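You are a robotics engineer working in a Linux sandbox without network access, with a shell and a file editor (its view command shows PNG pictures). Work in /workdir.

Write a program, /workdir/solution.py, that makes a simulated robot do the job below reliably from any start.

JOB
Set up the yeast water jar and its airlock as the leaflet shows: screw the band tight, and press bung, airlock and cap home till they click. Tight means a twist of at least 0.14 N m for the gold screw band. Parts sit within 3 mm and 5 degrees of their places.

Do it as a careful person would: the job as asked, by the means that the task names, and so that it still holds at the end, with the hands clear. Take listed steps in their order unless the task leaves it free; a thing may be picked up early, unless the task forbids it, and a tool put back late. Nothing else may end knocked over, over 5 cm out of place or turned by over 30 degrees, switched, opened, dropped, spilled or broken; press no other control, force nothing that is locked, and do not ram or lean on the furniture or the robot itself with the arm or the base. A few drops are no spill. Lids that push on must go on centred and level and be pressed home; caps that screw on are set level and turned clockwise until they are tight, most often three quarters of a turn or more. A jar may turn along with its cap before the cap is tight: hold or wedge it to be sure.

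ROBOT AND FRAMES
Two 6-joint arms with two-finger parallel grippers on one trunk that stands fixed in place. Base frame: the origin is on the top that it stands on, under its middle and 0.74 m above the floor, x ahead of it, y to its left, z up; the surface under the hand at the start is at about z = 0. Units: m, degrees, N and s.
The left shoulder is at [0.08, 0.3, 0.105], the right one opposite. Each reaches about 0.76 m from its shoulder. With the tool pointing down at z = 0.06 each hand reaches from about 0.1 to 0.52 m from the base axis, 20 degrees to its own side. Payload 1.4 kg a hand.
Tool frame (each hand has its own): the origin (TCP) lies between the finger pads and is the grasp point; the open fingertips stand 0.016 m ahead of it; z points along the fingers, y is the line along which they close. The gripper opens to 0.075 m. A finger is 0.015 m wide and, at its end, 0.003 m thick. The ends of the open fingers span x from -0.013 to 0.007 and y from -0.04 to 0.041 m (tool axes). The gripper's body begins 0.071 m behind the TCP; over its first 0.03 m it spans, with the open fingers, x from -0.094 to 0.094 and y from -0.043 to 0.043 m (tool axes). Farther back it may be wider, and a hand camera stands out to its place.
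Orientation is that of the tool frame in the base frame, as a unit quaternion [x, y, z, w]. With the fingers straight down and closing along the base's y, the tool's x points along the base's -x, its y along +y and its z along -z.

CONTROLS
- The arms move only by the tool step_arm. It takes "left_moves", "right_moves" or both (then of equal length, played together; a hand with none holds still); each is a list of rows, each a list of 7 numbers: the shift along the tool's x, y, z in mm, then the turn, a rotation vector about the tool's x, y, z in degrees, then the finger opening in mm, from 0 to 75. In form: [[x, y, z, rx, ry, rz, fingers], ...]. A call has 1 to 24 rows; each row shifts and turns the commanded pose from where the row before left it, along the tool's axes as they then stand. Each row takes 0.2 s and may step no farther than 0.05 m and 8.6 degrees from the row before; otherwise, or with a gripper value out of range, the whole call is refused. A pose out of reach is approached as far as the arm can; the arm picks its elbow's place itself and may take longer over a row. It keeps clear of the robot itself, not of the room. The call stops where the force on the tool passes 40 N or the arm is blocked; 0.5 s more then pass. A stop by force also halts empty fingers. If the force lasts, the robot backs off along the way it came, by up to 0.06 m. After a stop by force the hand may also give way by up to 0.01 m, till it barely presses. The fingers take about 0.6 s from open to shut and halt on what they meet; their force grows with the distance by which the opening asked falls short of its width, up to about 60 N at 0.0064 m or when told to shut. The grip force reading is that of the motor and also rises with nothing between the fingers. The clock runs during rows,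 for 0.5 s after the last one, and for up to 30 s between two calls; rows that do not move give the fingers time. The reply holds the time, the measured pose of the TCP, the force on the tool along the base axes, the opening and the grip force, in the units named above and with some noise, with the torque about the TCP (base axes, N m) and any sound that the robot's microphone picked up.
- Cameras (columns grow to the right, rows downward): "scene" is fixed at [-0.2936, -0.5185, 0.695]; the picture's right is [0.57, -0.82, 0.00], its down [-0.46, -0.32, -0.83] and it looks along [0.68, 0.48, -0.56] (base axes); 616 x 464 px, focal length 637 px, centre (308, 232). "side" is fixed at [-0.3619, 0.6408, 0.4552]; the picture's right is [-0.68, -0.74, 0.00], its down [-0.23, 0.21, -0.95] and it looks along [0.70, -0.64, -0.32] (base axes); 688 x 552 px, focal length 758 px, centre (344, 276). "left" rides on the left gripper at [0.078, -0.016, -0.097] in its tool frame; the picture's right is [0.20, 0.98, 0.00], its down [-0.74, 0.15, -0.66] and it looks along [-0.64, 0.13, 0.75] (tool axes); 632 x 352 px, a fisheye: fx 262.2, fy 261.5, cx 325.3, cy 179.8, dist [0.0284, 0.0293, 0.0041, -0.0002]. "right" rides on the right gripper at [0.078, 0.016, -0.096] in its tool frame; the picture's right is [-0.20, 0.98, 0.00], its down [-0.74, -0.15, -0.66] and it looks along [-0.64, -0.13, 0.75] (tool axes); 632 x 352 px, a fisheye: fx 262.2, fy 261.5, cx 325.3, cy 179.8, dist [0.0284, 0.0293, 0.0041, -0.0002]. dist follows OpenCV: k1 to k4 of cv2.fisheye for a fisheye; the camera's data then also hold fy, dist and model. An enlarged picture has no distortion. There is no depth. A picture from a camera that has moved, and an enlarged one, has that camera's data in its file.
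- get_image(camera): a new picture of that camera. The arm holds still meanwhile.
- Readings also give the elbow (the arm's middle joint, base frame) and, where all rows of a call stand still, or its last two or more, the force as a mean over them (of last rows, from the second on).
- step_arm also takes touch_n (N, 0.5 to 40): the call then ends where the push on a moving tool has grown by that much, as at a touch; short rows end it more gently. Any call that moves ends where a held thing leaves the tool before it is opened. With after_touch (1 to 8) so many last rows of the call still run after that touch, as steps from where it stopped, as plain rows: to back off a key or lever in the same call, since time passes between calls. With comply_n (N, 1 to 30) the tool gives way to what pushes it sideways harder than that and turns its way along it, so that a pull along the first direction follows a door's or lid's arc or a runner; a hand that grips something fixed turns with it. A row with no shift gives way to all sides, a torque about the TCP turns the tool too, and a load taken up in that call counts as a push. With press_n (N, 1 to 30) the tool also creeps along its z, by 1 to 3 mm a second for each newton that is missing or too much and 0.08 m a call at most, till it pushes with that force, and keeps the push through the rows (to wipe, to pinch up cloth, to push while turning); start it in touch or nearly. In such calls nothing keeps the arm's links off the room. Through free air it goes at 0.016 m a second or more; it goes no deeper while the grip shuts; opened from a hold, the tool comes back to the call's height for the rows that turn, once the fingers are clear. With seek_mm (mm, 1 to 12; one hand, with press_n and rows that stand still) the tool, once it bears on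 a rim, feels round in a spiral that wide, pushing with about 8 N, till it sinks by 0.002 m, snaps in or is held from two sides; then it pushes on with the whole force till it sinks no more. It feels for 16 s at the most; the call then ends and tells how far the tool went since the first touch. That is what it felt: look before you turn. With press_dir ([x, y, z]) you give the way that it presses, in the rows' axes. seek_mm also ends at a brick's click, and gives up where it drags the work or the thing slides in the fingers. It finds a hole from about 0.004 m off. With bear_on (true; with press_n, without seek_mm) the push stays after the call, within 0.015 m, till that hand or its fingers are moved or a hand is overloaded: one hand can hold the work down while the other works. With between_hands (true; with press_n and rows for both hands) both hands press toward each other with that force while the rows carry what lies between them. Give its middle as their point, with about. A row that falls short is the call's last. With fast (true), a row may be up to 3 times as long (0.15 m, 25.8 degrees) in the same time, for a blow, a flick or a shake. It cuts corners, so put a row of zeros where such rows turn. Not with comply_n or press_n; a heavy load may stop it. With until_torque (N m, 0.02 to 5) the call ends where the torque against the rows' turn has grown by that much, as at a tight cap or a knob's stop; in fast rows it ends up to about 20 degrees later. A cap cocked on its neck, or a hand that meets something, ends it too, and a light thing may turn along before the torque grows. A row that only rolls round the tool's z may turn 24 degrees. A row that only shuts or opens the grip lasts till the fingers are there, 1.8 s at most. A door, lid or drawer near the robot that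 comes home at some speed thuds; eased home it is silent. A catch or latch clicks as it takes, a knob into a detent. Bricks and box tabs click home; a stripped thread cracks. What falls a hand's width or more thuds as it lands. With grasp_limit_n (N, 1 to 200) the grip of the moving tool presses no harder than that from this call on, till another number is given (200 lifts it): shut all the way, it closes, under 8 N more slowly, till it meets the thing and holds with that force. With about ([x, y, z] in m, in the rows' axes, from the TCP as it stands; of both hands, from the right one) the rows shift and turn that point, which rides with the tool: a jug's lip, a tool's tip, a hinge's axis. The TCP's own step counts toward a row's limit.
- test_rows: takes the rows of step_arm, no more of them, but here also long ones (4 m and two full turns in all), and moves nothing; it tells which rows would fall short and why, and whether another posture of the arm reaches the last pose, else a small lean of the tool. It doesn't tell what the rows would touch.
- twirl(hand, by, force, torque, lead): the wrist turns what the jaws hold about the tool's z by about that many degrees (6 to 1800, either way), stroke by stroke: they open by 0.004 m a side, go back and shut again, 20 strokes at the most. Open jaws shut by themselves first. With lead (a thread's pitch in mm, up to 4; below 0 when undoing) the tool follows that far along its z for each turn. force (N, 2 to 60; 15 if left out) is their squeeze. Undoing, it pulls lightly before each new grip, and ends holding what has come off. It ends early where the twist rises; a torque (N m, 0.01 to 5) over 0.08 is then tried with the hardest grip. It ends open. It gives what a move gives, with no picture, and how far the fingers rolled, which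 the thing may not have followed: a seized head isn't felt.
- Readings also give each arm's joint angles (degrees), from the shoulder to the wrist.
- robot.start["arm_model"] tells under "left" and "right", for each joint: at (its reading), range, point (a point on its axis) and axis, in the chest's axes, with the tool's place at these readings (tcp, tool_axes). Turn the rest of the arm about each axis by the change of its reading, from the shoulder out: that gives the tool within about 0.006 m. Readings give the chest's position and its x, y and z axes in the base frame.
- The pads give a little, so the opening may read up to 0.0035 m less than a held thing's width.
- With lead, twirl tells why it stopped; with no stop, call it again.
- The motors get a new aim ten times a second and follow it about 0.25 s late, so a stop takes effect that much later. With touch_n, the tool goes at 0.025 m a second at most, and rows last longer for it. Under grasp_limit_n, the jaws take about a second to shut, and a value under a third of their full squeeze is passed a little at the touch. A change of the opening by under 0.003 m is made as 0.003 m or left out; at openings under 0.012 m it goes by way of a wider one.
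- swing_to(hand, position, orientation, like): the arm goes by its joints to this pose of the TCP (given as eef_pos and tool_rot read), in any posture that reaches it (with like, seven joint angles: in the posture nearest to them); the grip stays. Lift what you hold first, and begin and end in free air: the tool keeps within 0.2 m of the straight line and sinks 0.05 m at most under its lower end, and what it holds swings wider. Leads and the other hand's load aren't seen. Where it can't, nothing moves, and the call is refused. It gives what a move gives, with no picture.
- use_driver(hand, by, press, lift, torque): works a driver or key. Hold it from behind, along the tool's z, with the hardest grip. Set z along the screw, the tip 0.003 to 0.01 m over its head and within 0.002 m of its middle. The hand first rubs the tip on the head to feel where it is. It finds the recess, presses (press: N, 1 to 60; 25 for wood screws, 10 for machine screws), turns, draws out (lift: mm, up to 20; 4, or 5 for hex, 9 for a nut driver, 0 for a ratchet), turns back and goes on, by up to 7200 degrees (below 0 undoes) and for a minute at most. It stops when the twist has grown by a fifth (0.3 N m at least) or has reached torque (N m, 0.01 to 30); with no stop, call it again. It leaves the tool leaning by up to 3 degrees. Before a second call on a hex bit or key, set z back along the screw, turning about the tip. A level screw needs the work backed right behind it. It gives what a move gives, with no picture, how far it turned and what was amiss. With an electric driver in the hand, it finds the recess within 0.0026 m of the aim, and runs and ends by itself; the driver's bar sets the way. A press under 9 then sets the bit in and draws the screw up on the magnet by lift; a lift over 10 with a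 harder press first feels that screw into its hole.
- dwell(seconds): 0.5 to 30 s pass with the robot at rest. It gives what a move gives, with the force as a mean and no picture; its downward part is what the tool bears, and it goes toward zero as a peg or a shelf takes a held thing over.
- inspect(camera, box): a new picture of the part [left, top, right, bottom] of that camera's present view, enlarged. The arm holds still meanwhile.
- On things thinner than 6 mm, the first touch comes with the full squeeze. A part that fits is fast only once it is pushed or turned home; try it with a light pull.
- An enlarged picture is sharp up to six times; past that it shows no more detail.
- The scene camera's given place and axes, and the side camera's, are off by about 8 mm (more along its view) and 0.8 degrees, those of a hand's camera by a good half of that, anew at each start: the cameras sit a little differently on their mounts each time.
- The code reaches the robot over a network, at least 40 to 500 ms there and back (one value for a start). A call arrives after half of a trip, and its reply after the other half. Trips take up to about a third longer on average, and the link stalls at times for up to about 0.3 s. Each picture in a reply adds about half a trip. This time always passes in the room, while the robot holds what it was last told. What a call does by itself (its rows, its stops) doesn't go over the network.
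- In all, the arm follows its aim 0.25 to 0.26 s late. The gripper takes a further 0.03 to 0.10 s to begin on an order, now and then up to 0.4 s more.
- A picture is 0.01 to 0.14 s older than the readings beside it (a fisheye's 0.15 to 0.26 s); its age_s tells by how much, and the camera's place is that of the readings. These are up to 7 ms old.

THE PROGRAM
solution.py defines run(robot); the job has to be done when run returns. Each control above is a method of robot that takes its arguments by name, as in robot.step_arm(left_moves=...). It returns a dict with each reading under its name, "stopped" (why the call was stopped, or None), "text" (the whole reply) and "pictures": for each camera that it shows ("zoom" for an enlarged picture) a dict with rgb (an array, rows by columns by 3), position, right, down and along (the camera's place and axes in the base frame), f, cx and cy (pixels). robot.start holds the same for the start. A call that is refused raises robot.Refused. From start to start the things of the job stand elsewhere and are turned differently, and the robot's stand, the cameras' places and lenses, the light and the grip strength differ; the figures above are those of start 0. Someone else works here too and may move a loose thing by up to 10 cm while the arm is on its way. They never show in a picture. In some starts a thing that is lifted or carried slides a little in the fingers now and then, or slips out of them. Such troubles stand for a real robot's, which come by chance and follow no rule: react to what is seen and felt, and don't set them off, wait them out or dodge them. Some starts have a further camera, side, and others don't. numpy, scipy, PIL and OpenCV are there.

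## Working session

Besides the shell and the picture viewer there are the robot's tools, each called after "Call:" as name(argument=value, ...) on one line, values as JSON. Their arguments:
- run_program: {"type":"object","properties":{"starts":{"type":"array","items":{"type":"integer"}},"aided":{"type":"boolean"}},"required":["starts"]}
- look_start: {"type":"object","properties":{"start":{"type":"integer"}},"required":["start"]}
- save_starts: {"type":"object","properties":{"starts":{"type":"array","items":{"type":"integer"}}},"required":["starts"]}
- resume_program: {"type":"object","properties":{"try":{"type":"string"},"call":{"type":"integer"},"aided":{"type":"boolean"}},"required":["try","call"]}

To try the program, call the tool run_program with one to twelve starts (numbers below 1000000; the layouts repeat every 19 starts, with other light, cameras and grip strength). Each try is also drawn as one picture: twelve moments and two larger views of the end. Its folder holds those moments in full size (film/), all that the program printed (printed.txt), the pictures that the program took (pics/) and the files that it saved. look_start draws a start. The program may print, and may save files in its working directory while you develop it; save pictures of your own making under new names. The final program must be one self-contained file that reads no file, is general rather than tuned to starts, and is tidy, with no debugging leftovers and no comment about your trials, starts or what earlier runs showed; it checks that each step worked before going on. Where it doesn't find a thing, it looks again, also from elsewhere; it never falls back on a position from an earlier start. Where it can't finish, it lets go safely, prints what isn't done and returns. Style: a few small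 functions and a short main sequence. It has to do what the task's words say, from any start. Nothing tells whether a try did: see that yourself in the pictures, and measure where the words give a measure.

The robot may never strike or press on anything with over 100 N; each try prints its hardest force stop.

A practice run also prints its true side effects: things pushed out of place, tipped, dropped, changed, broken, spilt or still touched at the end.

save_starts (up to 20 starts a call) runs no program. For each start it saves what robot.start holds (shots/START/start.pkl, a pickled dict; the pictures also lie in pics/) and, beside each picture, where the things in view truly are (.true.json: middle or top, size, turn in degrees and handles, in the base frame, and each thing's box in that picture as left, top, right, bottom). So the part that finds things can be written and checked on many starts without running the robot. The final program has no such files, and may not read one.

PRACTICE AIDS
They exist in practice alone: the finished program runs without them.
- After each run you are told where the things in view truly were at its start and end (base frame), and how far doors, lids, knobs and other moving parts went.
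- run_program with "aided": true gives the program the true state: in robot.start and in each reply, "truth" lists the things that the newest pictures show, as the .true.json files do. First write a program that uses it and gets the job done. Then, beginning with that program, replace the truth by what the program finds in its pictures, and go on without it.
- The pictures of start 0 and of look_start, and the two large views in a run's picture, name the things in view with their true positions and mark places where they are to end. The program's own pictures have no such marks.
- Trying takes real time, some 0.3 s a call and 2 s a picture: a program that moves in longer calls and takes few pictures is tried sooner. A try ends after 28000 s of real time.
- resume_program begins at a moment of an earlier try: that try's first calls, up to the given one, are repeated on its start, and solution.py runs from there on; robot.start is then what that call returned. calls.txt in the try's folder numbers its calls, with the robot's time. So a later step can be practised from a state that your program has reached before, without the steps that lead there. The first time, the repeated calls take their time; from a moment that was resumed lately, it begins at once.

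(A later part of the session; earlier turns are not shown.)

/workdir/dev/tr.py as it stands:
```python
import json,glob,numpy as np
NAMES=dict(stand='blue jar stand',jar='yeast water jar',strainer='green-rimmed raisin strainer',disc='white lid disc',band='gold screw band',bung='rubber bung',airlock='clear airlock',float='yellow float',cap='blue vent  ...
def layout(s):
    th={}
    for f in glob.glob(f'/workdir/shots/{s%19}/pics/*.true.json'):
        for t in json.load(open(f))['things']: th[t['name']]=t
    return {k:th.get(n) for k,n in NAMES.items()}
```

Call:
run_program(starts=[1027,1038,2001,2002,2003,2004,2005,2006,2007,2008,2010,2012], aided=true)

```text
start 1027: the program ran to its end; ended at 1113 s after 614 calls; force stops 0; side effects: none; picture: runs/045_start1027/film.png
truly, at the start (base frame, m): blue jar stand middle [0.357, 0.101, 0.032], turned 108.0 degrees; yeast water jar middle [0.49, 0.179, 0.075], turned -169.0 degrees; green-rimmed raisin strainer middle [0.225, 0.218, 0.027], turned -116.0 degrees; white lid disc middle [0.321, 0.251, 0.022], turned 177.0 degrees; yellow float middle [0.175, 0.042, 0.012], turned -90.0 degrees; gold screw band middle [0.505, 0.3, 0.022], turned -50.0 degrees; rubber bung middle [0.229, -0.094, 0.024], turned 87.0 degrees; clear airlock middle [0.44, -0.038, 0.031], turned -11.0 degrees; blue vent cap middle [0.367, -0.177, 0.018], turned 69.0 degrees; airlock rest middle [0.41, -0.095, 0.023], turned -90.0 degrees; airlock board middle [0.37, 0.07, 0.006], turned -90.0 degrees; airlock leaflet middle [0.65, -0.155, 0.133], turned -90.0 degrees; napkin middle [0.548, -0.566, 0.026], its own corners [[0.475, -0.494, 0.001], [0.531, -0.618, 0.001], [0.5, -0.659, 0.01], [0.69, -0.5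, 0.003]], 23% lying open; dark trug handle middle [0.425, 0.69, 0.008], turned -90.0 degrees; trug middle [0.593, 0.683, 0.065], turned -94.0 degrees
truly, at the end (base frame, m): blue jar stand middle [0.357, 0.101, 0.032], turned 108.0 degrees; yeast water jar middle [0.357, 0.101, 0.087], turned 106.0 degrees; green-rimmed raisin strainer middle [0.358, 0.101, 0.141], turned -163.0 degrees; white lid disc middle [0.359, 0.1, 0.159], turned 149.0 degrees; yellow float middle [0.175, 0.042, 0.012], turned -90.0 degrees; gold screw band middle [0.357, 0.101, 0.151], turned 58.0 degrees; rubber bung middle [0.359, 0.1, 0.169], turned 130.0 degrees; clear airlock middle [0.44, -0.038, 0.031], turned -11.0 degrees; blue vent cap middle [0.367, -0.177, 0.018], turned 69.0 degrees; dark trug handle middle [0.425, 0.69, 0.008], turned -90.0 degrees; napkin middle [0.548, -0.566, 0.026], its own corners [[0.475, -0.494, 0.001], [0.531, -0.618, 0.001], [0.5, -0.659, 0.01], [0.69, -0.5, 0.003]], 23% lying open
Done.

start 1038: the program ran to its end; ended at 914 s after 607 calls; force stops 0; side effects: none; picture: runs/045_start1038/film.png
truly, at the start (base frame, m): blue jar stand middle [0.39, 0.019, 0.032], turned -135.0 degrees; yeast water jar middle [0.382, 0.254, 0.075], turned -156.0 degrees; green-rimmed raisin strainer middle [0.166, 0.199, 0.027], turned -58.0 degrees; white lid disc middle [0.26, 0.28, 0.022], turned -90.0 degrees; yellow float middle [0.184, 0.008, 0.03], turned 19.0 degrees; gold screw band middle [0.358, 0.34, 0.022], turned 11.0 degrees; rubber bung middle [0.159, -0.17, 0.024], turned -71.0 degrees; clear airlock middle [0.441, -0.221, 0.031], turned -18.0 degrees; blue vent cap middle [0.306, -0.283, 0.018], turned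 -148.0 degrees; airlock rest middle [0.36, -0.145, 0.023], turned -90.0 degrees; airlock leaflet middle [0.595, -0.22, 0.133], turned -90.0 degrees; airlock board middle [0.32, 0.02, 0.006], turned -90.0 degrees; napkin middle [0.498, -0.616, 0.026], its own corners [[0.425, -0.544, 0.001], [0.481, -0.668, 0.001], [0.45, -0.709, 0.01], [0.64, -0.55, 0.003]], 23% lying open; dark trug handle middle [0.375, 0.64, 0.008], turned -90.0 degrees; trug middle [0.544, 0.631, 0.065], turned -93.0 degrees
truly, at the end (base frame, m): blue jar stand middle [0.39, 0.019, 0.032], turned -135.0 degrees; yeast water jar middle [0.39, 0.019, 0.087], turned 133.0 degrees; green-rimmed raisin strainer middle [0.391, 0.018, 0.141], turned -106.0 degrees; white lid disc middle [0.391, 0.018, 0.159], turned -161.0 degrees; yellow float middle [0.184, 0.008, 0.03], turned 19.0 degrees; gold screw band middle [0.39, 0.019, 0.151], turned 130.0 degrees; rubber bung middle [0.391, 0.018, 0.169], turned 6.0 degrees; clear airlock middle [0.441, -0.221, 0.031], turned -18.0 degrees; blue vent cap middle [0.306, -0.283, 0.018], turned -148.0 degrees; dark trug handle middle [0.375, 0.64, 0.008], turned -90.0 degrees; napkin middle [0.498, -0.616, 0.026], its own corners [[0.425, -0.544, 0.001], [0.481, -0.668, 0.001], [0.45, -0.709, 0.01], [0.64, -0.55, 0.003]], 23% lying open; trug middle [0.544, 0.631, 0.065], turned -93.0 degrees; airlock rest middle [0.36, -0.145, 0.023], turned -90.0 degrees
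Done.

start 2001: the program ran to its end; ended at 1126 s after 703 calls; force stops 0; side effects: none; picture: runs/045_start2001/film.png
truly, at the start (base frame, m): blue jar stand middle [0.418, 0.078, 0.032], turned -121.0 degrees; yeast water jar middle [0.489, 0.239, 0.075], turned 25.0 degrees; green-rimmed raisin strainer middle [0.234, 0.172, 0.027], turned -134.0 degrees; white lid disc middle [0.31, 0.33, 0.022], turned -90.0 degrees; yellow float middle [0.225, -0.039, 0.03], turned 163.0 degrees; gold screw band middle [0.445, 0.389, 0.022], turned 49.0 degrees; rubber bung middle [0.277, 0.0, 0.024], turned -100.0 degrees; clear airlock middle [0.411, -0.196, 0.031], turned -15.0 degrees; blue vent cap middle [0.464, -0.254, 0.018], turned 175.0 degrees; airlock rest middle [0.41, -0.095, 0.023], turned -90.0 degrees; airlock board middle [0.37, 0.07, 0.006], turned -90.0 degrees; airlock leaflet middle [0.648, -0.19, 0.133], turned -90.0 degrees; napkin middle [0.548, -0.566, 0.026], its own corners [[0.475, -0.494, 0.001], [0.531, -0.618, 0.001], [0.5, -0.659, 0.01], [0.69, -0.5, 0.003]], 23% lying open; dark trug handle middle [0.425, 0.69, 0.008], turned -90.0 degrees; trug middle [0.602, 0.675, 0.065], turned -88.0 degrees
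truly, at the end (base frame, m): blue jar stand middle [0.418, 0.078, 0.032], turned -121.0 degrees; yeast water jar middle [0.418, 0.078, 0.087], turned -33.0 degrees; green-rimmed raisin strainer middle [0.419, 0.078, 0.141], turned -105.0 degrees; white lid disc middle [0.42, 0.078, 0.159], turned -144.0 degrees; yellow float middle [0.225, -0.039, 0.03], turned 163.0 degrees; gold screw band middle [0.418, 0.078, 0.151], turned -170.0 degrees; rubber bung middle [0.419, 0.078, 0.169], turned -81.0 degrees; clear airlock middle [0.411, -0.196, 0.031], turned -15.0 degrees; blue vent cap middle [0.464, -0.254, 0.018], turned 175.0 degrees; dark trug handle middle [0.425, 0.69, 0.008], turned -90.0 degrees; napkin middle [0.548, -0.566, 0.026], its own corners [[0.475, -0.494, 0.001], [0.531, -0.618, 0.001], [0.5, -0.659, 0.01], [0.69, -0.5, 0.003]], 23% lying open
jar: the jar has slid in the fingers
Done.

start 2002: the program ran to its end; ended at 2228 s after 1330 calls; force stops 0; side effects: none; picture: runs/045_start2002/film.png
truly, at the start (base frame, m): blue jar stand middle [0.364, 0.012, 0.032], turned -177.0 degrees; yeast water jar middle [0.502, 0.127, 0.075], turned -21.0 degrees; green-rimmed raisin strainer middle [0.252, 0.116, 0.027], turned 25.0 degrees; white lid disc middle [0.31, 0.23, 0.022], turned -90.0 degrees; yellow float middle [0.273, -0.288, 0.03], turned -22.0 degrees; gold screw band middle [0.388, 0.269, 0.022], turned 37.0 degrees; rubber bung middle [0.218, -0.321, 0.024], turned 129.0 degrees; clear airlock middle [0.504, -0.125, 0.031], turned 103.0 degrees; blue vent cap middle [0.458, -0.275, 0.018], turned 28.0 degrees; airlock rest middle [0.41, -0.195, 0.023], turned -90.0 degrees; airlock leaflet middle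 [0.646, -0.256, 0.133], turned -90.0 degrees; airlock board middle [0.37, -0.03, 0.006], turned -90.0 degrees; dark trug handle middle [0.425, 0.59, 0.008], turned -90.0 degrees; trug middle [0.592, 0.57, 0.065], turned -89.0 degrees; napkin middle [0.548, -0.666, 0.026], its own corners [[0.475, -0.594, 0.001], [0.531, -0.718, 0.001], [0.5, -0.759, 0.01], [0.69, -0.6, 0.003]], 23% lying open
truly, at the end (base frame, m): blue jar stand middle [0.365, 0.012, 0.032], turned -177.0 degrees; yeast water jar middle [0.365, 0.011, 0.087], turned -88.0 degrees; green-rimmed raisin strainer middle [0.366, 0.011, 0.141], turned 21.0 degrees; white lid disc middle [0.367, 0.011, 0.159], turned -133.0 degrees; yellow float middle [0.273, -0.288, 0.03], turned -22.0 degrees; gold screw band middle [0.365, 0.011, 0.151], turned 146.0 degrees; rubber bung middle [0.363, 0.013, 0.176], turned -147.0 degrees; clear airlock middle [0.501, -0.126, 0.031], turned -166.0 degrees; blue vent cap middle [0.458, -0.275, 0.018], turned 28.0 degrees; dark trug handle middle [0.425, 0.59, 0.008], turned -90.0 degrees; airlock rest middle [0.41, -0.195, 0.023], turned -90.0 degrees; trug middle [0.592, 0.57, 0.065], turned -89.0 degrees; napkin middle [0.548, -0.666, 0.026], its own corners [[0.475, -0.594, 0.001], [0.531, -0.718, 0.001], [0.5, -0.759, 0.01], [0.69, -0.6, 0.003]], 23% lying open
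bung: the left arm cannot reach that far
bung: the bung cannot be found
bung: the bung cannot be found
bung: the bung cannot be found
bung: the bung cannot be found
bung: the bung cannot be found
bung: the bung cannot be found
Not done: bung

start 2003: the program ran to its end; ended at 899 s after 632 calls; force stops 0; side effects: none; picture: runs/045_start2003/film.png
truly, at the start (base frame, m): blue jar stand middle [0.382, 0.215, 0.032], turned 94.0 degrees; yeast water jar middle [0.435, 0.346, 0.075], turned 74.0 degrees; green-rimmed raisin strainer middle [0.221, 0.157, 0.027], turned 12.0 degrees; white lid disc middle [0.328, 0.373, 0.022], turned 59.0 degrees; yellow float middle [0.228, -0.067, 0.03], turned -45.0 degrees; gold screw band middle [0.424, 0.477, 0.022], turned 82.0 degrees; rubber bung middle [0.291, -0.016, 0.024], turned 165.0 degrees; clear airlock middle [0.463, 0.103, 0.031], turned 82.0 degrees; blue vent cap middle [0.439, -0.147, 0.018], turned 148.0 degrees; airlock board middle [0.37, 0.17, 0.006], turned -90.0 degrees; airlock rest middle [0.41, 0.005, 0.023], turned -90.0 degrees; napkin middle [0.548, -0.466, 0.026], its own corners [[0.475, -0.394, 0.001], [0.531, -0.518, 0.001], [0.5, -0.559, 0.01], [0.69, -0.4, 0.003]], 23% lying open; airlock leaflet middle [0.645, -0.07, 0.133], turned -90.0 degrees
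truly, at the end (base frame, m): blue jar stand middle [0.382, 0.215, 0.032], turned 94.0 degrees; yeast water jar middle [0.382, 0.215, 0.087], turned 92.0 degrees; green-rimmed raisin strainer middle [0.383, 0.215, 0.141], turned 7.0 degrees; white lid disc middle [0.383, 0.214, 0.159], turned 25.0 degrees; yellow float middle [0.228, -0.067, 0.03], turned -45.0 degrees; gold screw band middle [0.382, 0.215, 0.151], turned -134.0 degrees; rubber bung middle [0.383, 0.214, 0.168], turned -153.0 degrees; clear airlock middle [0.463, 0.103, 0.031], turned 82.0 degrees; blue vent cap middle [0.439, -0.147, 0.018], turned 148.0 degrees; napkin middle [0.548, -0.466, 0.026], its own corners [[0.475, -0.394, 0.001], [0.531, -0.518, 0.001], [0.5, -0.559, 0.01], [0.69, -0.4, 0.003]], 23% lying open; airlock board middle [0.37, 0.17, 0.006], turned -90.0 degrees; dark trug handle middle [0.425, 0.79, 0.008], turned -90.0 degrees
Done.

start 2004: the program ran to its end; ended at 2121 s after 1200 calls; force stops 0; side effects: none; picture: runs/045_start2004/film.png
truly, at the start (base frame, m): blue jar stand middle [0.3, 0.12, 0.032], turned -90.0 degrees; yeast water jar middle [0.421, 0.103, 0.075], turned 110.0 degrees; green-rimmed raisin strainer middle [0.165, 0.178, 0.027], turned -180.0 degrees; white lid disc middle [0.26, 0.38, 0.022], turned -90.0 degrees; yellow float middle [0.25, -0.209, 0.03], turned 73.0 degrees; gold screw band middle [0.454, 0.292, 0.022], turned 128.0 degrees; rubber bung middle [0.192, 0.087, 0.024], turned 45.0 degrees; clear airlock middle [0.326, -0.24, 0.031], turned -142.0 degrees; blue vent cap middle [0.448, -0.147, 0.018], turned 152.0 degrees; airlock board middle [0.32, 0.12, 0.006], turned -90.0 degrees; airlock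 leaflet middle [0.595, -0.12, 0.133], turned -90.0 degrees; napkin middle [0.498, -0.516, 0.026], its own corners [[0.425, -0.444, 0.001], [0.481, -0.568, 0.001], [0.45, -0.609, 0.01], [0.64, -0.45, 0.003]], 23% lying open; airlock rest middle [0.36, -0.045, 0.023], turned -90.0 degrees
truly, at the end (base frame, m): blue jar stand middle [0.3, 0.12, 0.032], turned -90.0 degrees; yeast water jar middle [0.301, 0.119, 0.087], turned 179.0 degrees; green-rimmed raisin strainer middle [0.301, 0.119, 0.141], turned 143.0 degrees; white lid disc middle [0.301, 0.119, 0.159], turned -177.0 degrees; yellow float middle [0.25, -0.209, 0.03], turned 73.0 degrees; gold screw band middle [0.301, 0.119, 0.151], turned -62.0 degrees; rubber bung middle [0.298, 0.121, 0.176], turned 61.0 degrees; clear airlock middle [0.326, -0.24, 0.031], turned -142.0 degrees; blue vent cap middle [0.448, -0.147, 0.018], turned 152.0 degrees; napkin middle [0.498, -0.516, 0.026], its own corners [[0.425, -0.444, 0.001], [0.481, -0.568, 0.001], [0.45, -0.609, 0.01], [0.64, -0.45, 0.003]], 23% lying open; airlock board middle [0.32, 0.12, 0.006], turned -90.0 degrees
bung: the bung is not seen over the disc
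bung: the bung cannot be found
bung: the bung cannot be found
bung: the bung cannot be found
bung: the bung cannot be found
bung: the bung cannot be found
bung: the bung cannot be found
bung: the bung cannot be found
Not done: bung

start 2005: the program ran to its end; ended at 1054 s after 706 calls; force stops 0; side effects: none; picture: runs/045_start2005/film.png
truly, at the start (base frame, m): blue jar stand middle [0.435, 0.081, 0.032], turned 38.0 degrees; yeast water jar middle [0.435, 0.381, 0.075], turned -116.0 degrees; green-rimmed raisin strainer middle [0.237, 0.194, 0.027], turned -82.0 degrees; white lid disc middle [0.31, 0.33, 0.022], turned -90.0 degrees; yellow float middle [0.275, 0.134, 0.03], turned 16.0 degrees; gold screw band middle [0.503, 0.26, 0.022], turned 121.0 degrees; rubber bung middle [0.248, -0.174, 0.024], turned 107.0 degrees; clear airlock middle [0.504, -0.099, 0.031], turned -45.0 degrees; blue vent cap middle [0.43, -0.189, 0.018], turned -108.0 degrees; airlock rest middle [0.41, -0.095, 0.023], turned -90.0 degrees; airlock board middle [0.37, 0.07, 0.006], turned -90.0 degrees; airlock leaflet middle [0.645, -0.17, 0.133], turned -90.0 degrees; napkin middle [0.548, -0.566, 0.026], its own corners [[0.475, -0.494, 0.001], [0.531, -0.618, 0.001], [0.5, -0.659, 0.01], [0.69, -0.5, 0.003]], 23% lying open; dark trug handle middle [0.425, 0.69, 0.008], turned -90.0 degrees
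truly, at the end (base frame, m): blue jar stand middle [0.435, 0.081, 0.032], turned 38.0 degrees; yeast water jar middle [0.436, 0.081, 0.087], turned -144.0 degrees; green-rimmed raisin strainer middle [0.436, 0.08, 0.141], turned -53.0 degrees; white lid disc middle [0.437, 0.08, 0.159], turned -115.0 degrees; yellow float middle [0.275, 0.134, 0.03], turned 16.0 degrees; gold screw band middle [0.436, 0.081, 0.151], turned -102.0 degrees; rubber bung middle [0.437, 0.08, 0.169], turned 152.0 degrees; clear airlock middle [0.504, -0.099, 0.031], turned -45.0 degrees; blue vent cap middle [0.43, -0.189, 0.018], turned -108.0 degrees; dark trug handle middle [0.425, 0.69, 0.008], turned -90.0 degrees; napkin middle [0.548, -0.566, 0.026], its own corners [[0.475, -0.494, 0.001], [0.531, -0.618, 0.001], [0.5, -0.659, 0.01], [0.69, -0.5, 0.003]], 23% lying open
Done.

start 2006: the program ran to its end; ended at 1251 s after 841 calls; force stops 0; side effects: none; picture: runs/045_start2006/film.png
truly, at the start (base frame, m): blue jar stand middle [0.376, -0.076, 0.032], turned 0.0 degrees; yeast water jar middle [0.397, 0.283, 0.075], turned 120.0 degrees; green-rimmed raisin strainer middle [0.255, -0.189, 0.027], turned 75.0 degrees; white lid disc middle [0.31, 0.23, 0.022], turned -90.0 degrees; yellow float middle [0.232, -0.123, 0.03], turned 15.0 degrees; gold screw band middle [0.515, -0.008, 0.022], turned -68.0 degrees; rubber bung middle [0.218, -0.073, 0.024], turned 117.0 degrees; clear airlock middle [0.461, -0.306, 0.031], turned 37.0 degrees; blue vent cap middle [0.429, -0.384, 0.018], turned 107.0 degrees; airlock rest middle [0.41, -0.195, 0.023], turned -90.0 degrees; airlock leaflet middle [0.645, -0.27, 0.133], turned -90.0 degrees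; airlock board middle [0.37, -0.03, 0.006], turned -90.0 degrees; dark trug handle middle [0.425, 0.59, 0.008], turned -90.0 degrees; trug middle [0.598, 0.564, 0.065], turned -93.0 degrees; napkin middle [0.548, -0.666, 0.026], its own corners [[0.475, -0.594, 0.001], [0.531, -0.718, 0.001], [0.5, -0.759, 0.01], [0.69, -0.6, 0.003]], 23% lying open
truly, at the end (base frame, m): blue jar stand middle [0.376, -0.076, 0.032], turned 0.0 degrees; yeast water jar middle [0.377, -0.075, 0.087], turned -1.0 degrees; green-rimmed raisin strainer middle [0.377, -0.075, 0.141], turned 89.0 degrees; white lid disc middle [0.378, -0.074, 0.159], turned -114.0 degrees; yellow float middle [0.232, -0.123, 0.03], turned 15.0 degrees; gold screw band middle [0.377, -0.075, 0.151], turned 55.0 degrees; rubber bung middle [0.378, -0.074, 0.169], turned 78.0 degrees; clear airlock middle [0.461, -0.306, 0.031], turned 37.0 degrees; blue vent cap middle [0.429, -0.384, 0.018], turned 107.0 degrees; dark trug handle middle [0.425, 0.59, 0.008], turned -90.0 degrees; airlock rest middle [0.41, -0.195, 0.023], turned -90.0 degrees; napkin middle [0.548, -0.666, 0.026], its own corners [[0.475, -0.594, 0.001], [0.531, -0.718, 0.001], [0.5, -0.759, 0.01], [0.69, -0.6, 0.003]], 23% lying open; trug middle [0.598, 0.564, 0.065], turned -93.0 degrees
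bung: the right arm cannot reach that far
Done.

start 2007: the program ran to its end; ended at 1071 s after 605 calls; force stops 0; side effects: none; picture: runs/045_start2007/film.png
truly, at the start (base frame, m): blue jar stand middle [0.39, 0.019, 0.032], turned -135.0 degrees; yeast water jar middle [0.382, 0.253, 0.075], turned -156.0 degrees; green-rimmed raisin strainer middle [0.166, 0.199, 0.027], turned -58.0 degrees; white lid disc middle [0.26, 0.28, 0.022], turned -90.0 degrees; yellow float middle [0.184, 0.008, 0.03], turned 19.0 degrees; gold screw band middle [0.358, 0.34, 0.022], turned 11.0 degrees; rubber bung middle [0.159, -0.17, 0.024], turned -71.0 degrees; clear airlock middle [0.441, -0.221, 0.031], turned -18.0 degrees; blue vent cap middle [0.306, -0.283, 0.018], turned -148.0 degrees; airlock rest middle [0.36, -0.145, 0.023], turned -90.0 degrees; airlock leaflet middle [0.595, -0.22, 0.133], turned -90.0 degrees; airlock board middle [0.32, 0.02, 0.006], turned -90.0 degrees; napkin middle [0.498, -0.616, 0.026], its own corners [[0.425, -0.544, 0.001], [0.481, -0.668, 0.001], [0.45, -0.709, 0.01], [0.64, -0.55, 0.003]], 23% lying open; dark trug handle middle [0.375, 0.64, 0.008], turned -90.0 degrees; trug middle [0.544, 0.631, 0.065], turned -93.0 degrees
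truly, at the end (base frame, m): blue jar stand middle [0.39, 0.019, 0.032], turned -135.0 degrees; yeast water jar middle [0.39, 0.019, 0.087], turned 133.0 degrees; green-rimmed raisin strainer middle [0.391, 0.018, 0.141], turned -103.0 degrees; white lid disc middle [0.391, 0.017, 0.159], turned -160.0 degrees; yellow float middle [0.184, 0.008, 0.03], turned 19.0 degrees; gold screw band middle [0.39, 0.019, 0.151], turned 134.0 degrees; rubber bung middle [0.391, 0.017, 0.169], turned -5.0 degrees; clear airlock middle [0.441, -0.221, 0.031], turned -18.0 degrees; blue vent cap middle [0.306, -0.283, 0.018], turned -148.0 degrees; dark trug handle middle [0.375, 0.64, 0.008], turned -90.0 degrees; napkin middle [0.498, -0.616, 0.026], its own corners [[0.425, -0.544, 0.001], [0.481, -0.668, 0.001], [0.45, -0.709, 0.01], [0.64, -0.55, 0.003]], 23% lying open; trug middle [0.544, 0.631, 0.065], turned -93.0 degrees; airlock rest middle [0.36, -0.145, 0.023], turned -90.0 degrees
Done.

start 2008: the program ran to its end; ended at 1018 s after 726 calls; force stops 0; side effects: none; picture: runs/045_start2008/film.png
truly, at the start (base frame, m): blue jar stand middle [0.337, 0.036, 0.032], turned 88.0 degrees; yeast water jar middle [0.506, 0.339, 0.075], turned -14.0 degrees; green-rimmed raisin strainer middle [0.257, 0.265, 0.027], turned -178.0 degrees; white lid disc middle [0.31, 0.33, 0.022], turned -90.0 degrees; yellow float middle [0.21, -0.211, 0.03], turned -82.0 degrees; gold screw band middle [0.373, 0.157, 0.022], turned -79.0 degrees; rubber bung middle [0.277, 0.134, 0.024], turned 75.0 degrees; clear airlock middle [0.494, 0.007, 0.031], turned -77.0 degrees; blue vent cap middle [0.37, -0.24, 0.018], turned 38.0 degrees; airlock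 rest middle [0.41, -0.095, 0.023], turned -90.0 degrees; airlock board middle [0.37, 0.07, 0.006], turned -90.0 degrees; airlock leaflet middle [0.645, -0.17, 0.133], turned -90.0 degrees; napkin middle [0.548, -0.566, 0.026], its own corners [[0.475, -0.494, 0.001], [0.531, -0.618, 0.001], [0.5, -0.659, 0.01], [0.69, -0.5, 0.003]], 23% lying open; dark trug handle middle [0.425, 0.69, 0.008], turned -90.0 degrees
truly, at the end (base frame, m): blue jar stand middle [0.337, 0.036, 0.032], turned 88.0 degrees; yeast water jar middle [0.338, 0.035, 0.087], turned -2.0 degrees; green-rimmed raisin strainer middle [0.339, 0.035, 0.141], turned 110.0 degrees; white lid disc middle [0.339, 0.035, 0.159], turned -156.0 degrees; yellow float middle [0.21, -0.211, 0.03], turned -82.0 degrees; gold screw band middle [0.338, 0.035, 0.151], turned 65.0 degrees; rubber bung middle [0.339, 0.035, 0.169], turned 75.0 degrees; clear airlock middle [0.491, 0.007, 0.031], turned -167.0 degrees; blue vent cap middle [0.37, -0.24, 0.018], turned 38.0 degrees; dark trug handle middle [0.425, 0.69, 0.008], turned -90.0 degrees; napkin middle [0.548, -0.566, 0.026], its own corners [[0.475, -0.494, 0.001], [0.531, -0.618, 0.001], [0.5, -0.659, 0.01], [0.69, -0.5, 0.003]], 23% lying open
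bung: the left arm cannot reach that far
Done.

start 2010: the program ran to its end; ended at 1189 s after 840 calls; force stops 0; side effects: none; picture: runs/045_start2010/film.png
truly, at the start (base frame, m): blue jar stand middle [0.342, 0.013, 0.032], turned -166.0 degrees; yeast water jar middle [0.477, 0.094, 0.075], turned 5.0 degrees; green-rimmed raisin strainer middle [0.229, 0.199, 0.027], turned 19.0 degrees; white lid disc middle [0.328, 0.168, 0.022], turned 6.0 degrees; yellow float middle [0.202, -0.015, 0.03], turned 164.0 degrees; gold screw band middle [0.48, 0.324, 0.022], turned 100.0 degrees; rubber bung middle [0.272, -0.103, 0.024], turned 87.0 degrees; clear airlock middle [0.506, -0.106, 0.031], turned 53.0 degrees; blue vent cap middle [0.401, -0.35, 0.018], turned 93.0 degrees; airlock rest middle [0.41, -0.145, 0.023], turned -90.0 degrees; airlock leaflet middle [0.645, -0.22, 0.133], turned -90.0 degrees; airlock board middle [0.37, 0.02, 0.006], turned -90.0 degrees; dark trug handle middle [0.425, 0.64, 0.008], turned -90.0 degrees; napkin middle [0.548, -0.616, 0.026], its own corners [[0.475, -0.544, 0.001], [0.531, -0.668, 0.001], [0.5, -0.709, 0.01], [0.69, -0.55, 0.003]], 23% lying open; trug middle [0.593, 0.642, 0.065], turned -92.0 degrees
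truly, at the end (base frame, m): blue jar stand middle [0.342, 0.013, 0.032], turned -166.0 degrees; yeast water jar middle [0.343, 0.012, 0.087], turned -77.0 degrees; green-rimmed raisin strainer middle [0.344, 0.012, 0.141], turned -55.0 degrees; white lid disc middle [0.345, 0.012, 0.159], turned -22.0 degrees; yellow float middle [0.202, -0.015, 0.03], turned 164.0 degrees; gold screw band middle [0.343, 0.012, 0.151], turned -152.0 degrees; rubber bung middle [0.344, 0.012, 0.169], turned 120.0 degrees; clear airlock middle [0.506, -0.106, 0.031], turned 53.0 degrees; blue vent cap middle [0.401, -0.35, 0.018], turned 93.0 degrees; dark trug handle middle [0.425, 0.64, 0.008], turned -90.0 degrees; napkin middle [0.548, -0.616, 0.026], its own corners [[0.475, -0.544, 0.001], [0.531, -0.668, 0.001], [0.5, -0.709, 0.01], [0.69, -0.55, 0.003]], 23% lying open; airlock rest middle [0.41, -0.145, 0.023], turned -90.0 degrees
strainer: the strainer is not where it was
Done.

start 2012: the program ran to its end; ended at 1293 s after 759 calls; force stops 0; side effects: none; picture: runs/045_start2012/film.png
truly, at the start (base frame, m): blue jar stand middle [0.35, 0.17, 0.032], turned -90.0 degrees; yeast water jar middle [0.471, 0.47, 0.075], turned -135.0 degrees; green-rimmed raisin strainer middle [0.232, 0.233, 0.027], turned 58.0 degrees; white lid disc middle [0.327, 0.375, 0.022], turned 175.0 degrees; yellow float middle [0.224, -0.085, 0.03], turned 116.0 degrees; gold screw band middle [0.477, 0.191, 0.022], turned -81.0 degrees; rubber bung middle [0.25, -0.005, 0.024], turned 163.0 degrees; clear airlock middle [0.377, 0.069, 0.041], turned 10.0 degrees; blue vent cap middle [0.469, -0.139, 0.018], turned -135.0 degrees; airlock board middle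 [0.37, 0.17, 0.006], turned -90.0 degrees; napkin middle [0.548, -0.466, 0.026], its own corners [[0.475, -0.394, 0.001], [0.531, -0.518, 0.001], [0.5, -0.559, 0.01], [0.69, -0.4, 0.003]], 23% lying open; airlock rest middle [0.41, 0.005, 0.023], turned -90.0 degrees; airlock leaflet middle [0.645, -0.07, 0.133], turned -90.0 degrees; little flour sack middle [0.22, 0.298, -0.247], turned -90.0 degrees; windmill board middle [0.345, 0.17, -0.275], turned -90.0 degrees; little flour sack middle [0.22, 0.236, -0.247], turned -90.0 degrees
truly, at the end (base frame, m): blue jar stand middle [0.351, 0.169, 0.032], turned -90.0 degrees; yeast water jar middle [0.351, 0.169, 0.087], turned 179.0 degrees; green-rimmed raisin strainer middle [0.352, 0.169, 0.141], turned 82.0 degrees; white lid disc middle [0.353, 0.168, 0.159], turned 133.0 degrees; yellow float middle [0.224, -0.085, 0.03], turned 116.0 degrees; gold screw band middle [0.351, 0.169, 0.151], turned 120.0 degrees; rubber bung middle [0.353, 0.168, 0.169], turned -170.0 degrees; clear airlock middle [0.378, 0.067, 0.041], turned 11.0 degrees; blue vent cap middle [0.469, -0.139, 0.018], turned -135.0 degrees; napkin middle [0.548, -0.466, 0.026], its own corners [[0.475, -0.394, 0.001], [0.531, -0.518, 0.001], [0.5, -0.559, 0.01], [0.69, -0.4, 0.003]], 23% lying open; airlock board middle [0.37, 0.17, 0.006], turned -90.0 degrees; dark trug handle middle [0.425, 0.79, 0.008], turned -90.0 degrees
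Done.
```

```bash
cd /workdir; cp dev/final_042.py solution.py; for s in 1027 1038 2001 2003 2005 2007; do echo "== $s"; awk '/plan bung/{p=1} p{print}' runs/045_start$s/log.txt | cut -c1-130 | grep -e '^plan' -e '^touch' -e PRESS -e 'True$' -e '^check' -e 'truth bung' -e TROUBLE -e canted; done
```

```text
== 1027
plan bung 5.87 left 44.0 25.0 16.5 0
touch bung [ 1.69  0.13 14.97] False
PRESS natural 1 touch [ 1.69  0.13 14.97]
press 17.0 [-1.86  0.26  4.56 -0.05  0.83  0.  ] [-1.  -0.5 17.7] 26.5 54.11 True
check bung [0.55 0.05 1.63] True True
   truth bung [359. 100. 169.] 0 believed [357.6  101.02 169.46] 1.63
== 1038
plan bung 6.99 left 44.0 25.0 16.5 0
touch bung [ 2.59 -0.51 15.74] False
PRESS natural 1 touch [ 2.59 -0.51 15.74]
press 18.5 [-1.46 -0.24  4.8   0.17  0.75 -0.  ] [-1.1  0.5 15.5] 26.2 64.38 True
check bung [0.63 0.04 2.25] True True
   truth bung [391.  18. 169.] 0 believed [394.16  27.48 169.44] 2.26
== 2001
plan bung 5.93 left 44.0 25.0 16.5 0
touch bung [ 1.63 -0.53 20.04] True
 canted 0.51 0.54 6.24
check bung [ 1.41 10.37  5.22] False False
   truth bung [418.  78. 178.] 8 believed [409.82  84.8  179.75] 5.22
plan bung 6.22 left 44.0 25.0 16.5 0
touch bung [ 0.89 -0.78 12.1 ] False
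PRESS shallow 1 touch [ 0.89 -0.78 12.1 ]
press 17.0 [-1.27 -1.22  5.21 -0.21  0.56  0.  ] [-1.   0.3 15.6] 26.3 53.94 True
check bung [0.4  0.11 1.08] True True
   truth bung [419.  78. 169.] 1 believed [411.81  84.04 169.56] 1.08
== 2003
plan bung 5.45 left 44.0 20.0 16.5 0
touch bung [ 1.89 -0.09 18.88] False
PRESS shallow 1 touch [ 1.89 -0.09 18.88]
press 17.0 [-0.65  0.23  5.75  0.16  0.46 -0.  ] [ 0.  -0.8 15.7] 26.2 42.01 True
check bung [0.09 0.04 0.3 ] True True
   truth bung [383. 214. 168.] 0 believed [379.62 223.16 169.48] 0.3
== 2005
plan bung 6.68 left 44.0 25.0 16.5 0
touch bung [ 1.75  0.17 21.43] True
 canted 0.52 0.54 0.8
check bung [0.41 9.94 0.56] False False
   truth bung [436.  81. 179.] 2 believed [431.89  82.18 179.35] 0.57
plan bung 7.04 left 44.0 30.0 16.5 0
touch bung [-1.82  0.38 14.14] False
PRESS shallow 1 touch [-1.82  0.38 14.14]
press 15.5 [-2.26  0.13  4.68  0.    0.7  -0.  ] [-1.7  0.4 15.1] 26.8 62.18 True
check bung [0.64 0.02 1.94] True True
   truth bung [437.  80. 169.] 0 believed [432.16  82.06 169.45] 1.94
== 2007
plan bung 6.91 left 44.0 25.0 16.5 0
touch bung [ 1.25 -0.   19.31] False
PRESS shallow 1 touch [ 1.25 -0.   19.31]
press 17.0 [-1.36 -0.37  4.59 -0.12  0.53  0.  ] [-1.8  0.  16.4] 26.9 62.32 True
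check bung [1.27 0.12 0.8 ] True True
   truth bung [391.  17. 169.] 0 believed [394.42  27.64 169.53] 0.8
```

```bash
cd /workdir; for s in 2002 2004 2006 2008 2010 2012; do echo "== $s"; awk '/plan bung/{p=1} p{print}' runs/045_start$s/log.txt | cut -c1-130 | grep -e '^plan' -e PRESS -e 'True$' -e '^check' -e 'truth bung' -e TROUBLE -e canted -e ' refine' -e 'line' | head -34; done
```

```text
== 2002
plan bung 7.3 right 44.0 30.0 16.5 0
 refine [0.59 0.45 0.66 0.67] on base [ 0.59  2.66 32.49  0.53 -0.35 90.03]
 refine [0.51 0.55 0.65 0.66] on base [-0.66 -1.41 25.25  0.35  0.44 90.35]
 refine [0.49 0.64 0.65 0.64] on base [-0.31 -0.98 25.31  0.15  0.2  90.52]
 refine [0.49 0.54 0.67 0.63] on base [-0.16 -0.18 15.61  0.74 -0.25 90.53]
PRESS cant 1 touch [-0.01 -0.32 14.53]
 canted 0.33 0.52 12.44
 refine [0.54 0.69 0.68 0.66] on base [  0.28   0.02  13.53  -8.42 -11.11  90.42]
check bung [ 0.28  5.53 12.53] True False
   truth bung [364.  13. 174.] 13 believed [366.46  21.8  174.67] 12.54
plan bung 6.8 left 44.0 25.0 16.5 0
 refine [0.6  0.69 0.64 0.61] on base [-0.15 -0.11 14.42  1.85 -9.89  6.93]
 refine [0.49 0.57 0.7  0.62] on base [-0.27 -0.16 16.75  0.49 -0.4   6.83]
 refine [0.49 0.6  0.72 0.61] on base [-0.35 -0.04 16.84  0.84 -0.1   6.8 ]
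 refine [0.5  0.65 0.75 0.62] on base [-0.34 -0.04 16.73  0.73 -0.06  6.86]
 refine [0.54 0.61 0.68 0.58] on base [  2.36  -0.12  17.38   0.26 -15.69   6.87]
PRESS cant 2 touch [-0.3  -0.16 12.08]
TROUBLE bung the left arm cannot reach that far
  File "/workdir/dev/main.py", line 1647, in work
  File "solution.py", line 55, in press
  File "/workdir/dev/main.py", line 306, in settle
  File "/workdir/dev/main.py", line 246, in go
 canted 0.25 0.32 11.98
 refine [0.33 0.51 0.55 0.67] on base [ 3.56  1.62 10.55 10.13 -6.26  0.15]
   truth bung [363.  13. 176.] 39 believed [369.77  18.39 171.72] 11.91
TROUBLE bung the bung cannot be found
  File "/workdir/dev/main.py", line 1718, in assemble
  File "/workdir/dev/main.py", line 1709, in recover
  File "solution.py", line 30, in find
  File "/workdir/dev/main.py", line 998, in find
 canted 0.35 0.35 7.76
 refine [0.35 0.57 0.53 0.64] on base [-1.16  0.55  7.44 -0.32 -1.03 -0.  ]
check bung [ 1.28 -0.56  1.08] True True
   truth bung [363.  13. 176.] 39 believed [367.91  21.68 168.86] 1.08
== 2004
plan bung 5.88 left 44.0 20.0 16.5 0
 refine [0.41 0.51 0.73 0.61] on base [ 1.86  2.24 35.13  0.61 -1.71 -3.63]
 refine [0.48 0.46 0.74 0.61] on base [-2.   -0.9  26.58 -1.37 -0.61 -3.8 ]
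 refine [0.48 0.47 0.77 0.62] on base [-2.07 -0.86 27.66 -0.72 -1.54 -3.85]
 refine [0.47 0.37 0.35 0.59] on base [ 0.28  0.25 15.51  0.51  0.06 -3.97]
PRESS cant 1 touch [ 0.49 -0.04 16.63]
 canted 0.19 0.2 11.82
 refine [0.18 0.34 0.47 0.62] on base [-0.03  0.3   7.42 -0.92 -2.06 -7.  ]
   truth bung [298. 121. 176.] 41 believed [298.55 120.36 168.83] 2.26
TROUBLE bung the bung is not seen over the disc
  File "/workdir/dev/main.py", line 1653, in work
  File "solution.py", line 25, in check
  File "/workdir/dev/main.py", line 1624, in check
    share = refine(cell, step, views, stack)
  File "/workdir/dev/main.py", line 1467, in refine
 canted 0.17 0.19 12.65
 refine [0.17 0.27 0.5  0.65] on base [-3.77  1.32  8.74  0.06 -0.09  0.01]
   truth bung [298. 121. 176.] 41 believed [296.29 122.72 170.16] 0.11
TROUBLE bung the bung cannot be found
  File "/workdir/dev/main.py", line 1718, in assemble
  File "/workdir/dev/main.py", line 1709, in recover
  File "solution.py", line 30, in find
  File "/workdir/dev/main.py", line 998, in find
 canted 0.19 0.17 10.29
 refine [0.19 0.65 0.53 0.61] on base [-1.52 -3.23 10.34 -1.93 -0.31 -0.01]
   truth bung [298. 121. 176.] 41 believed [295.41 118.2  171.75] 1.96
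TROUBLE bung the bung cannot be found
  File "/workdir/dev/main.py", line 1718, in assemble
  File "/workdir/dev/main.py", line 1709, in recover
  File "solution.py", line 30, in find
  File "/workdir/dev/main.py", line 998, in find
 canted 0.19 0.21 8.58
 refine [0.18 0.73 0.47 0.57] on base [-0.65  0.24  6.83  0.95  1.   -0.01]
   truth bung [298. 121. 176.] 41 believed [298.17 119.91 168.25] 1.38
== 2006
plan bung 5.97 right 44.0 25.0 16.5 0
 refine [0.5  0.54 0.73 0.69] on base [-0.03  0.79 31.81  0.02 -0.58 89.47]
 refine [0.57 0.49 0.73 0.68] on base [ 0.25 -2.39 29.2   0.43 -0.81 89.52]
 refine [0.54 0.51 0.75 0.66] on base [-0.46 -1.62 29.19  0.76 -0.75 89.51]
 refine [0.54 0.5  0.75 0.66] on base [-0.37 -0.31 15.52  1.41  0.16 89.54]
PRESS cant 1 touch [ 1.42 -0.57 13.89]
 refine [0.55 0.5  0.67 0.67] on base [-0.12 -0.15 13.8   8.48  6.34 89.3 ]
check bung [0.2  5.8  9.55] True False
   truth bung [377. -76. 174.] 10 believed [375.78 -79.44 175.07] 9.55
plan bung 7.49 right 44.0 25.0 16.5 0
 refine [0.52 0.42 0.82 0.61] on base [-0.38 -0.09 14.59  7.6   7.31 71.25]
 refine [0.53 0.4  0.8  0.64] on base [-0.23 -0.14 16.21  0.53  0.88 71.68]
 refine [0.53 0.5  0.82 0.65] on base [-0.07 -0.2  16.07  0.6  -0.6  71.78]
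PRESS cant 2 touch [ 1.26 -0.24 14.56]
 refine [0.44 0.44 0.41 0.64] on base [-0.07  0.71 13.16 -2.85  1.33 70.94]
check bung [0.72 5.16 2.95] True False
   truth bung [378. -74. 175.] 12 believed [376.06 -76.73 174.59] 2.95
plan bung 7.61 right 44.0 30.0 16.5 0
TROUBLE bung the right arm cannot reach that far
  File "/workdir/dev/main.py", line 1416, in take_again
  File "solution.py", line 45, in take
  File "/workdir/dev/main.py", line 1286, in take
  File "/workdir/dev/main.py", line 246, in go
 canted 0.37 0.53 12.48
 refine [0.58 0.58 0.36 0.64] on base [ -0.74  -1.04  14.83 -12.38   1.97  -0.23]
check bung [ 1.28  6.83 12.54] True False
   truth bung [378. -74. 175.] 12 believed [376.   -76.82 176.01] 12.54
plan bung 7.16 right 44.0 35.0 16.5 0
 refine [0.57 0.53 0.45 0.68] on base [-1.16 -0.36 15.19 -9.28  9.38 77.49]
 refine [0.54 0.62 0.46 0.75] on base [-0.21 -0.89 15.   -0.69  0.44 77.7 ]
 refine [0.59 0.61 0.81 0.71] on base [-0.03 -0.17 16.68 -0.18  0.15 77.61]
 refine [0.52 0.64 0.79 0.7 ] on base [-0.01 -0.17 16.2   0.47 -0.57 77.62]
PRESS cant 3 touch [ 2.77 -0.33 13.34]
press 17.0 [-1.85  0.56  4.97 -0.    0.79  0.  ] [-1.   0.6 16.7] 26.4 75.51 True
== 2008
plan bung 5.59 left 44.0 20.0 16.5 0
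 refine [0.58 0.44 0.72 0.66] on base [ 0.44  1.94 30.17  0.19  0.23 -0.73]
 refine [0.61 0.48 0.74 0.64] on base [-2.47  0.2  31.11 -0.44 -1.99 -0.74]
 refine [0.61 0.52 0.84 0.59] on base [-0.32 -0.17 15.83 -0.57 -0.6  -0.79]
PRESS cant 1 touch [ 0.57 -0.25 15.92]
TROUBLE bung the left arm cannot reach that far
  File "/workdir/dev/main.py", line 1647, in work
  File "solution.py", line 55, in press
  File "/workdir/dev/main.py", line 306, in settle
  File "/workdir/dev/main.py", line 246, in go
   truth bung [ 293. -112.   24.] 0 believed [ 297.44 -101.18   23.58] 0.59
plan bung 5.28 left 44.0 25.0 16.5 0
 refine [0.57 0.32 0.81 0.64] on base [-2.1   0.28 33.69  1.07 -0.19 -0.22]
 refine [0.55 0.44 0.86 0.65] on base [-1.75  0.59 28.83  0.65 -1.72 -0.09]
 refine [0.53 0.41 0.84 0.66] on base [-0.04 -0.18 15.93 -0.38 -0.42  0.22]
PRESS cant 2 touch [ 2.02 -0.27 15.08]
 refine [0.42 0.63 0.85 0.65] on base [-0.18  1.34 14.17 -5.9  -2.26  0.03]
check bung [1.35 6.17 6.31] True False
   truth bung [339.  36. 174.] 11 believed [332.98  51.9  175.53] 6.31
plan bung 6.42 left 44.0 25.0 16.5 0
 refine [0.6  0.72 0.8  0.65] on base [ -0.11  -0.26  14.35 -10.38   0.15  17.81]
 refine [0.65 0.69 0.78 0.64] on base [-0.09 -0.14 16.2  -0.64  0.49 17.69]
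 refine [0.62 0.66 0.79 0.64] on base [-0.14 -0.1  16.14 -0.35 -0.65 17.57]
PRESS cant 3 touch [ 2.41 -0.33 14.06]
press 17.0 [-2.12 -0.32  3.92  0.03  1.03 -0.  ] [-1.8  0.6 13.8] 26.3 47.82 True
 refine [0.54 0.72 0.62 0.65] on base [-0.55 -0.26  8.17 -0.14  1.41 17.57]
check bung [0.61 0.17 1.41] True True
   truth bung [339.  35. 169.] 1 believed [331.73  49.85 169.61] 1.41
== 2010
plan bung 6.2 left 44.0 25.0 16.5 0
 refine [0.55 0.71 0.67 0.6 ] on base [ 0.82  1.51 34.27 -0.06  0.05  0.7 ]
 refine [0.54 0.64 0.71 0.64] on base [-1.97  0.75 29.53 -0.2  -1.6   0.53]
 refine [0.51 0.63 0.71 0.64] on base [-1.9  -0.64 29.5  -0.58 -1.68  0.17]
 refine [0.46 0.56 0.76 0.63] on base [-0.28  0.17 15.9  -0.3  -0.33  0.02]
PRESS cant 1 touch [ 0.19 -0.54 12.29]
 canted 0.26 0.58 11.9
 refine [0.57 0.71 0.6  0.62] on base [ 0.57  0.23 13.07 -0.26 11.82  0.62]
check bung [ 0.62  5.07 11.82] False False
   truth bung [344.  11. 174.] 11 believed [344.82  10.94 174.24] 11.83
plan bung 8.95 left 44.0 35.0 16.5 0
 refine [0.48 0.41 0.85 0.67] on base [-0.38 -0.15 14.3  -0.89 10.96  0.56]
 refine [0.4  0.6  0.52 0.54] on base [-1.33 -0.07 16.56  1.04  3.34  0.45]
 refine [0.51 0.56 0.51 0.66] on base [-0.99 -0.11 15.04 -0.91  5.42  0.62]
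 refine [0.5  0.54 0.56 0.66] on base [-0.97 -0.11 15.   -0.3   0.92  0.39]
 refine [0.51 0.4  0.81 0.69] on base [-0.18 -0.03 14.53 -0.18 -0.88  0.25]
PRESS cant 2 touch [ 3.59 -0.24 14.64]
 canted 0.51 0.51 7.97
 refine [0.51 0.6  0.8  0.67] on base [-0.09 -0.23 13.58  0.8  -7.84  0.1 ]
check bung [0.25 5.58 7.89] False False
   truth bung [343.  13. 174.] 9 believed [341.45  13.96 174.92] 7.87
plan bung 6.02 left 44.0 25.0 16.5 0
 refine [0.55 0.74 0.69 0.58] on base [-0.1  -0.11 13.88  0.81 -7.03  5.78]
 refine [0.48 0.64 0.78 0.59] on base [-0.38 -0.18 14.76  0.98 -3.81  5.78]
 refine [0.51 0.64 0.84 0.6 ] on base [-0.5  -0.05 16.58  0.29 -0.12  5.73]
 refine [0.47 0.63 0.81 0.6 ] on base [-0.47 -0.22 16.12 -0.17 -0.71  5.64]
PRESS cant 3 touch [ 2.25 -0.29 15.46]
press 15.5 [-1.17 -0.56  5.67 -0.07  0.55  0.  ] [-0.3  0.8 17.1] 26.5 52.45 True
 refine [0.49 0.58 0.7  0.62] on base [-0.42 -0.27  7.95 -0.51  1.37  5.49]
check bung [ 0.5  -0.05  1.47] True True
   truth bung [344.  12. 169.] 0 believed [342.53  13.04 169.4 ] 1.48
== 2012
plan bung 5.74 left 44.0 25.0 16.5 0
 refine [0.56 0.51 0.74 0.69] on base [ 0.13  0.56 36.56  0.86 -0.79  0.57]
 refine [0.52 0.45 0.8  0.68] on base [-2.22 -0.12 26.67 -0.22 -0.96  0.67]
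 refine [0.55 0.36 0.37 0.68] on base [ 0.48  0.73 15.93  0.57 -0.3   0.5 ]
PRESS cant 1 touch [ 0.75 -0.48 15.17]
 refine [0.39 0.35 0.31 0.69] on base [ 0.43  1.51 14.33 -6.6  -1.05  0.66]
check bung [1.57 6.33 6.68] True False
   truth bung [352. 170. 174.] 13 believed [360.1  172.47 175.64] 6.69
plan bung 7.02 left 44.0 25.0 16.5 0
 refine [0.55 0.36 0.25 0.68] on base [  0.78   0.07  14.49 -12.59   0.73  12.52]
 refine [0.57 0.36 0.33 0.69] on base [ 0.65  0.31 16.78 -0.86  0.13 12.29]
 refine [0.62 0.35 0.31 0.69] on base [ 0.6   0.23 16.15 -0.92  0.49 12.17]
 refine [0.58 0.63 0.77 0.7 ] on base [-0.06 -0.05 15.96 -0.23 -1.39 11.98]
PRESS cant 2 touch [ 1.33 -0.28 13.51]
 canted 0.34 0.57 11.82
 refine [0.57 0.54 0.68 0.68] on base [-0.23 -0.02 14.26 11.46 -2.89  6.76]
check bung [ 0.23  6.26 11.81] True False
   truth bung [351. 167. 175.] 13 believed [357.78 168.41 175.43] 11.8
plan bung 7.36 left 44.0 30.0 16.5 0
 refine [0.58 0.59 0.75 0.67] on base [  0.35   0.27  15.15  12.72  -0.12 -29.26]
 refine [0.52 0.51 0.87 0.67] on base [ -0.21  -0.02  15.9    0.02   1.75 -29.12]
 refine [0.55 0.56 0.84 0.68] on base [ -0.27  -0.05  15.85   0.47  -0.93 -29.12]
PRESS cant 3 touch [ 1.9   0.02 14.64]
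press 14.0 [-0.88 -0.45  6.9  -0.01  0.17  0.  ] [-1.2  0.4 17.6] 26.7 50.31 True
 refine [0.53 0.35 0.72 0.67] on base [ -0.06  -0.17   8.13  -0.14  -0.02 -29.19]
check bung [0.18 0.13 0.14] True True
   truth bung [353. 168. 169.] 1 believed [359.12 169.9  169.55] 0.16
```

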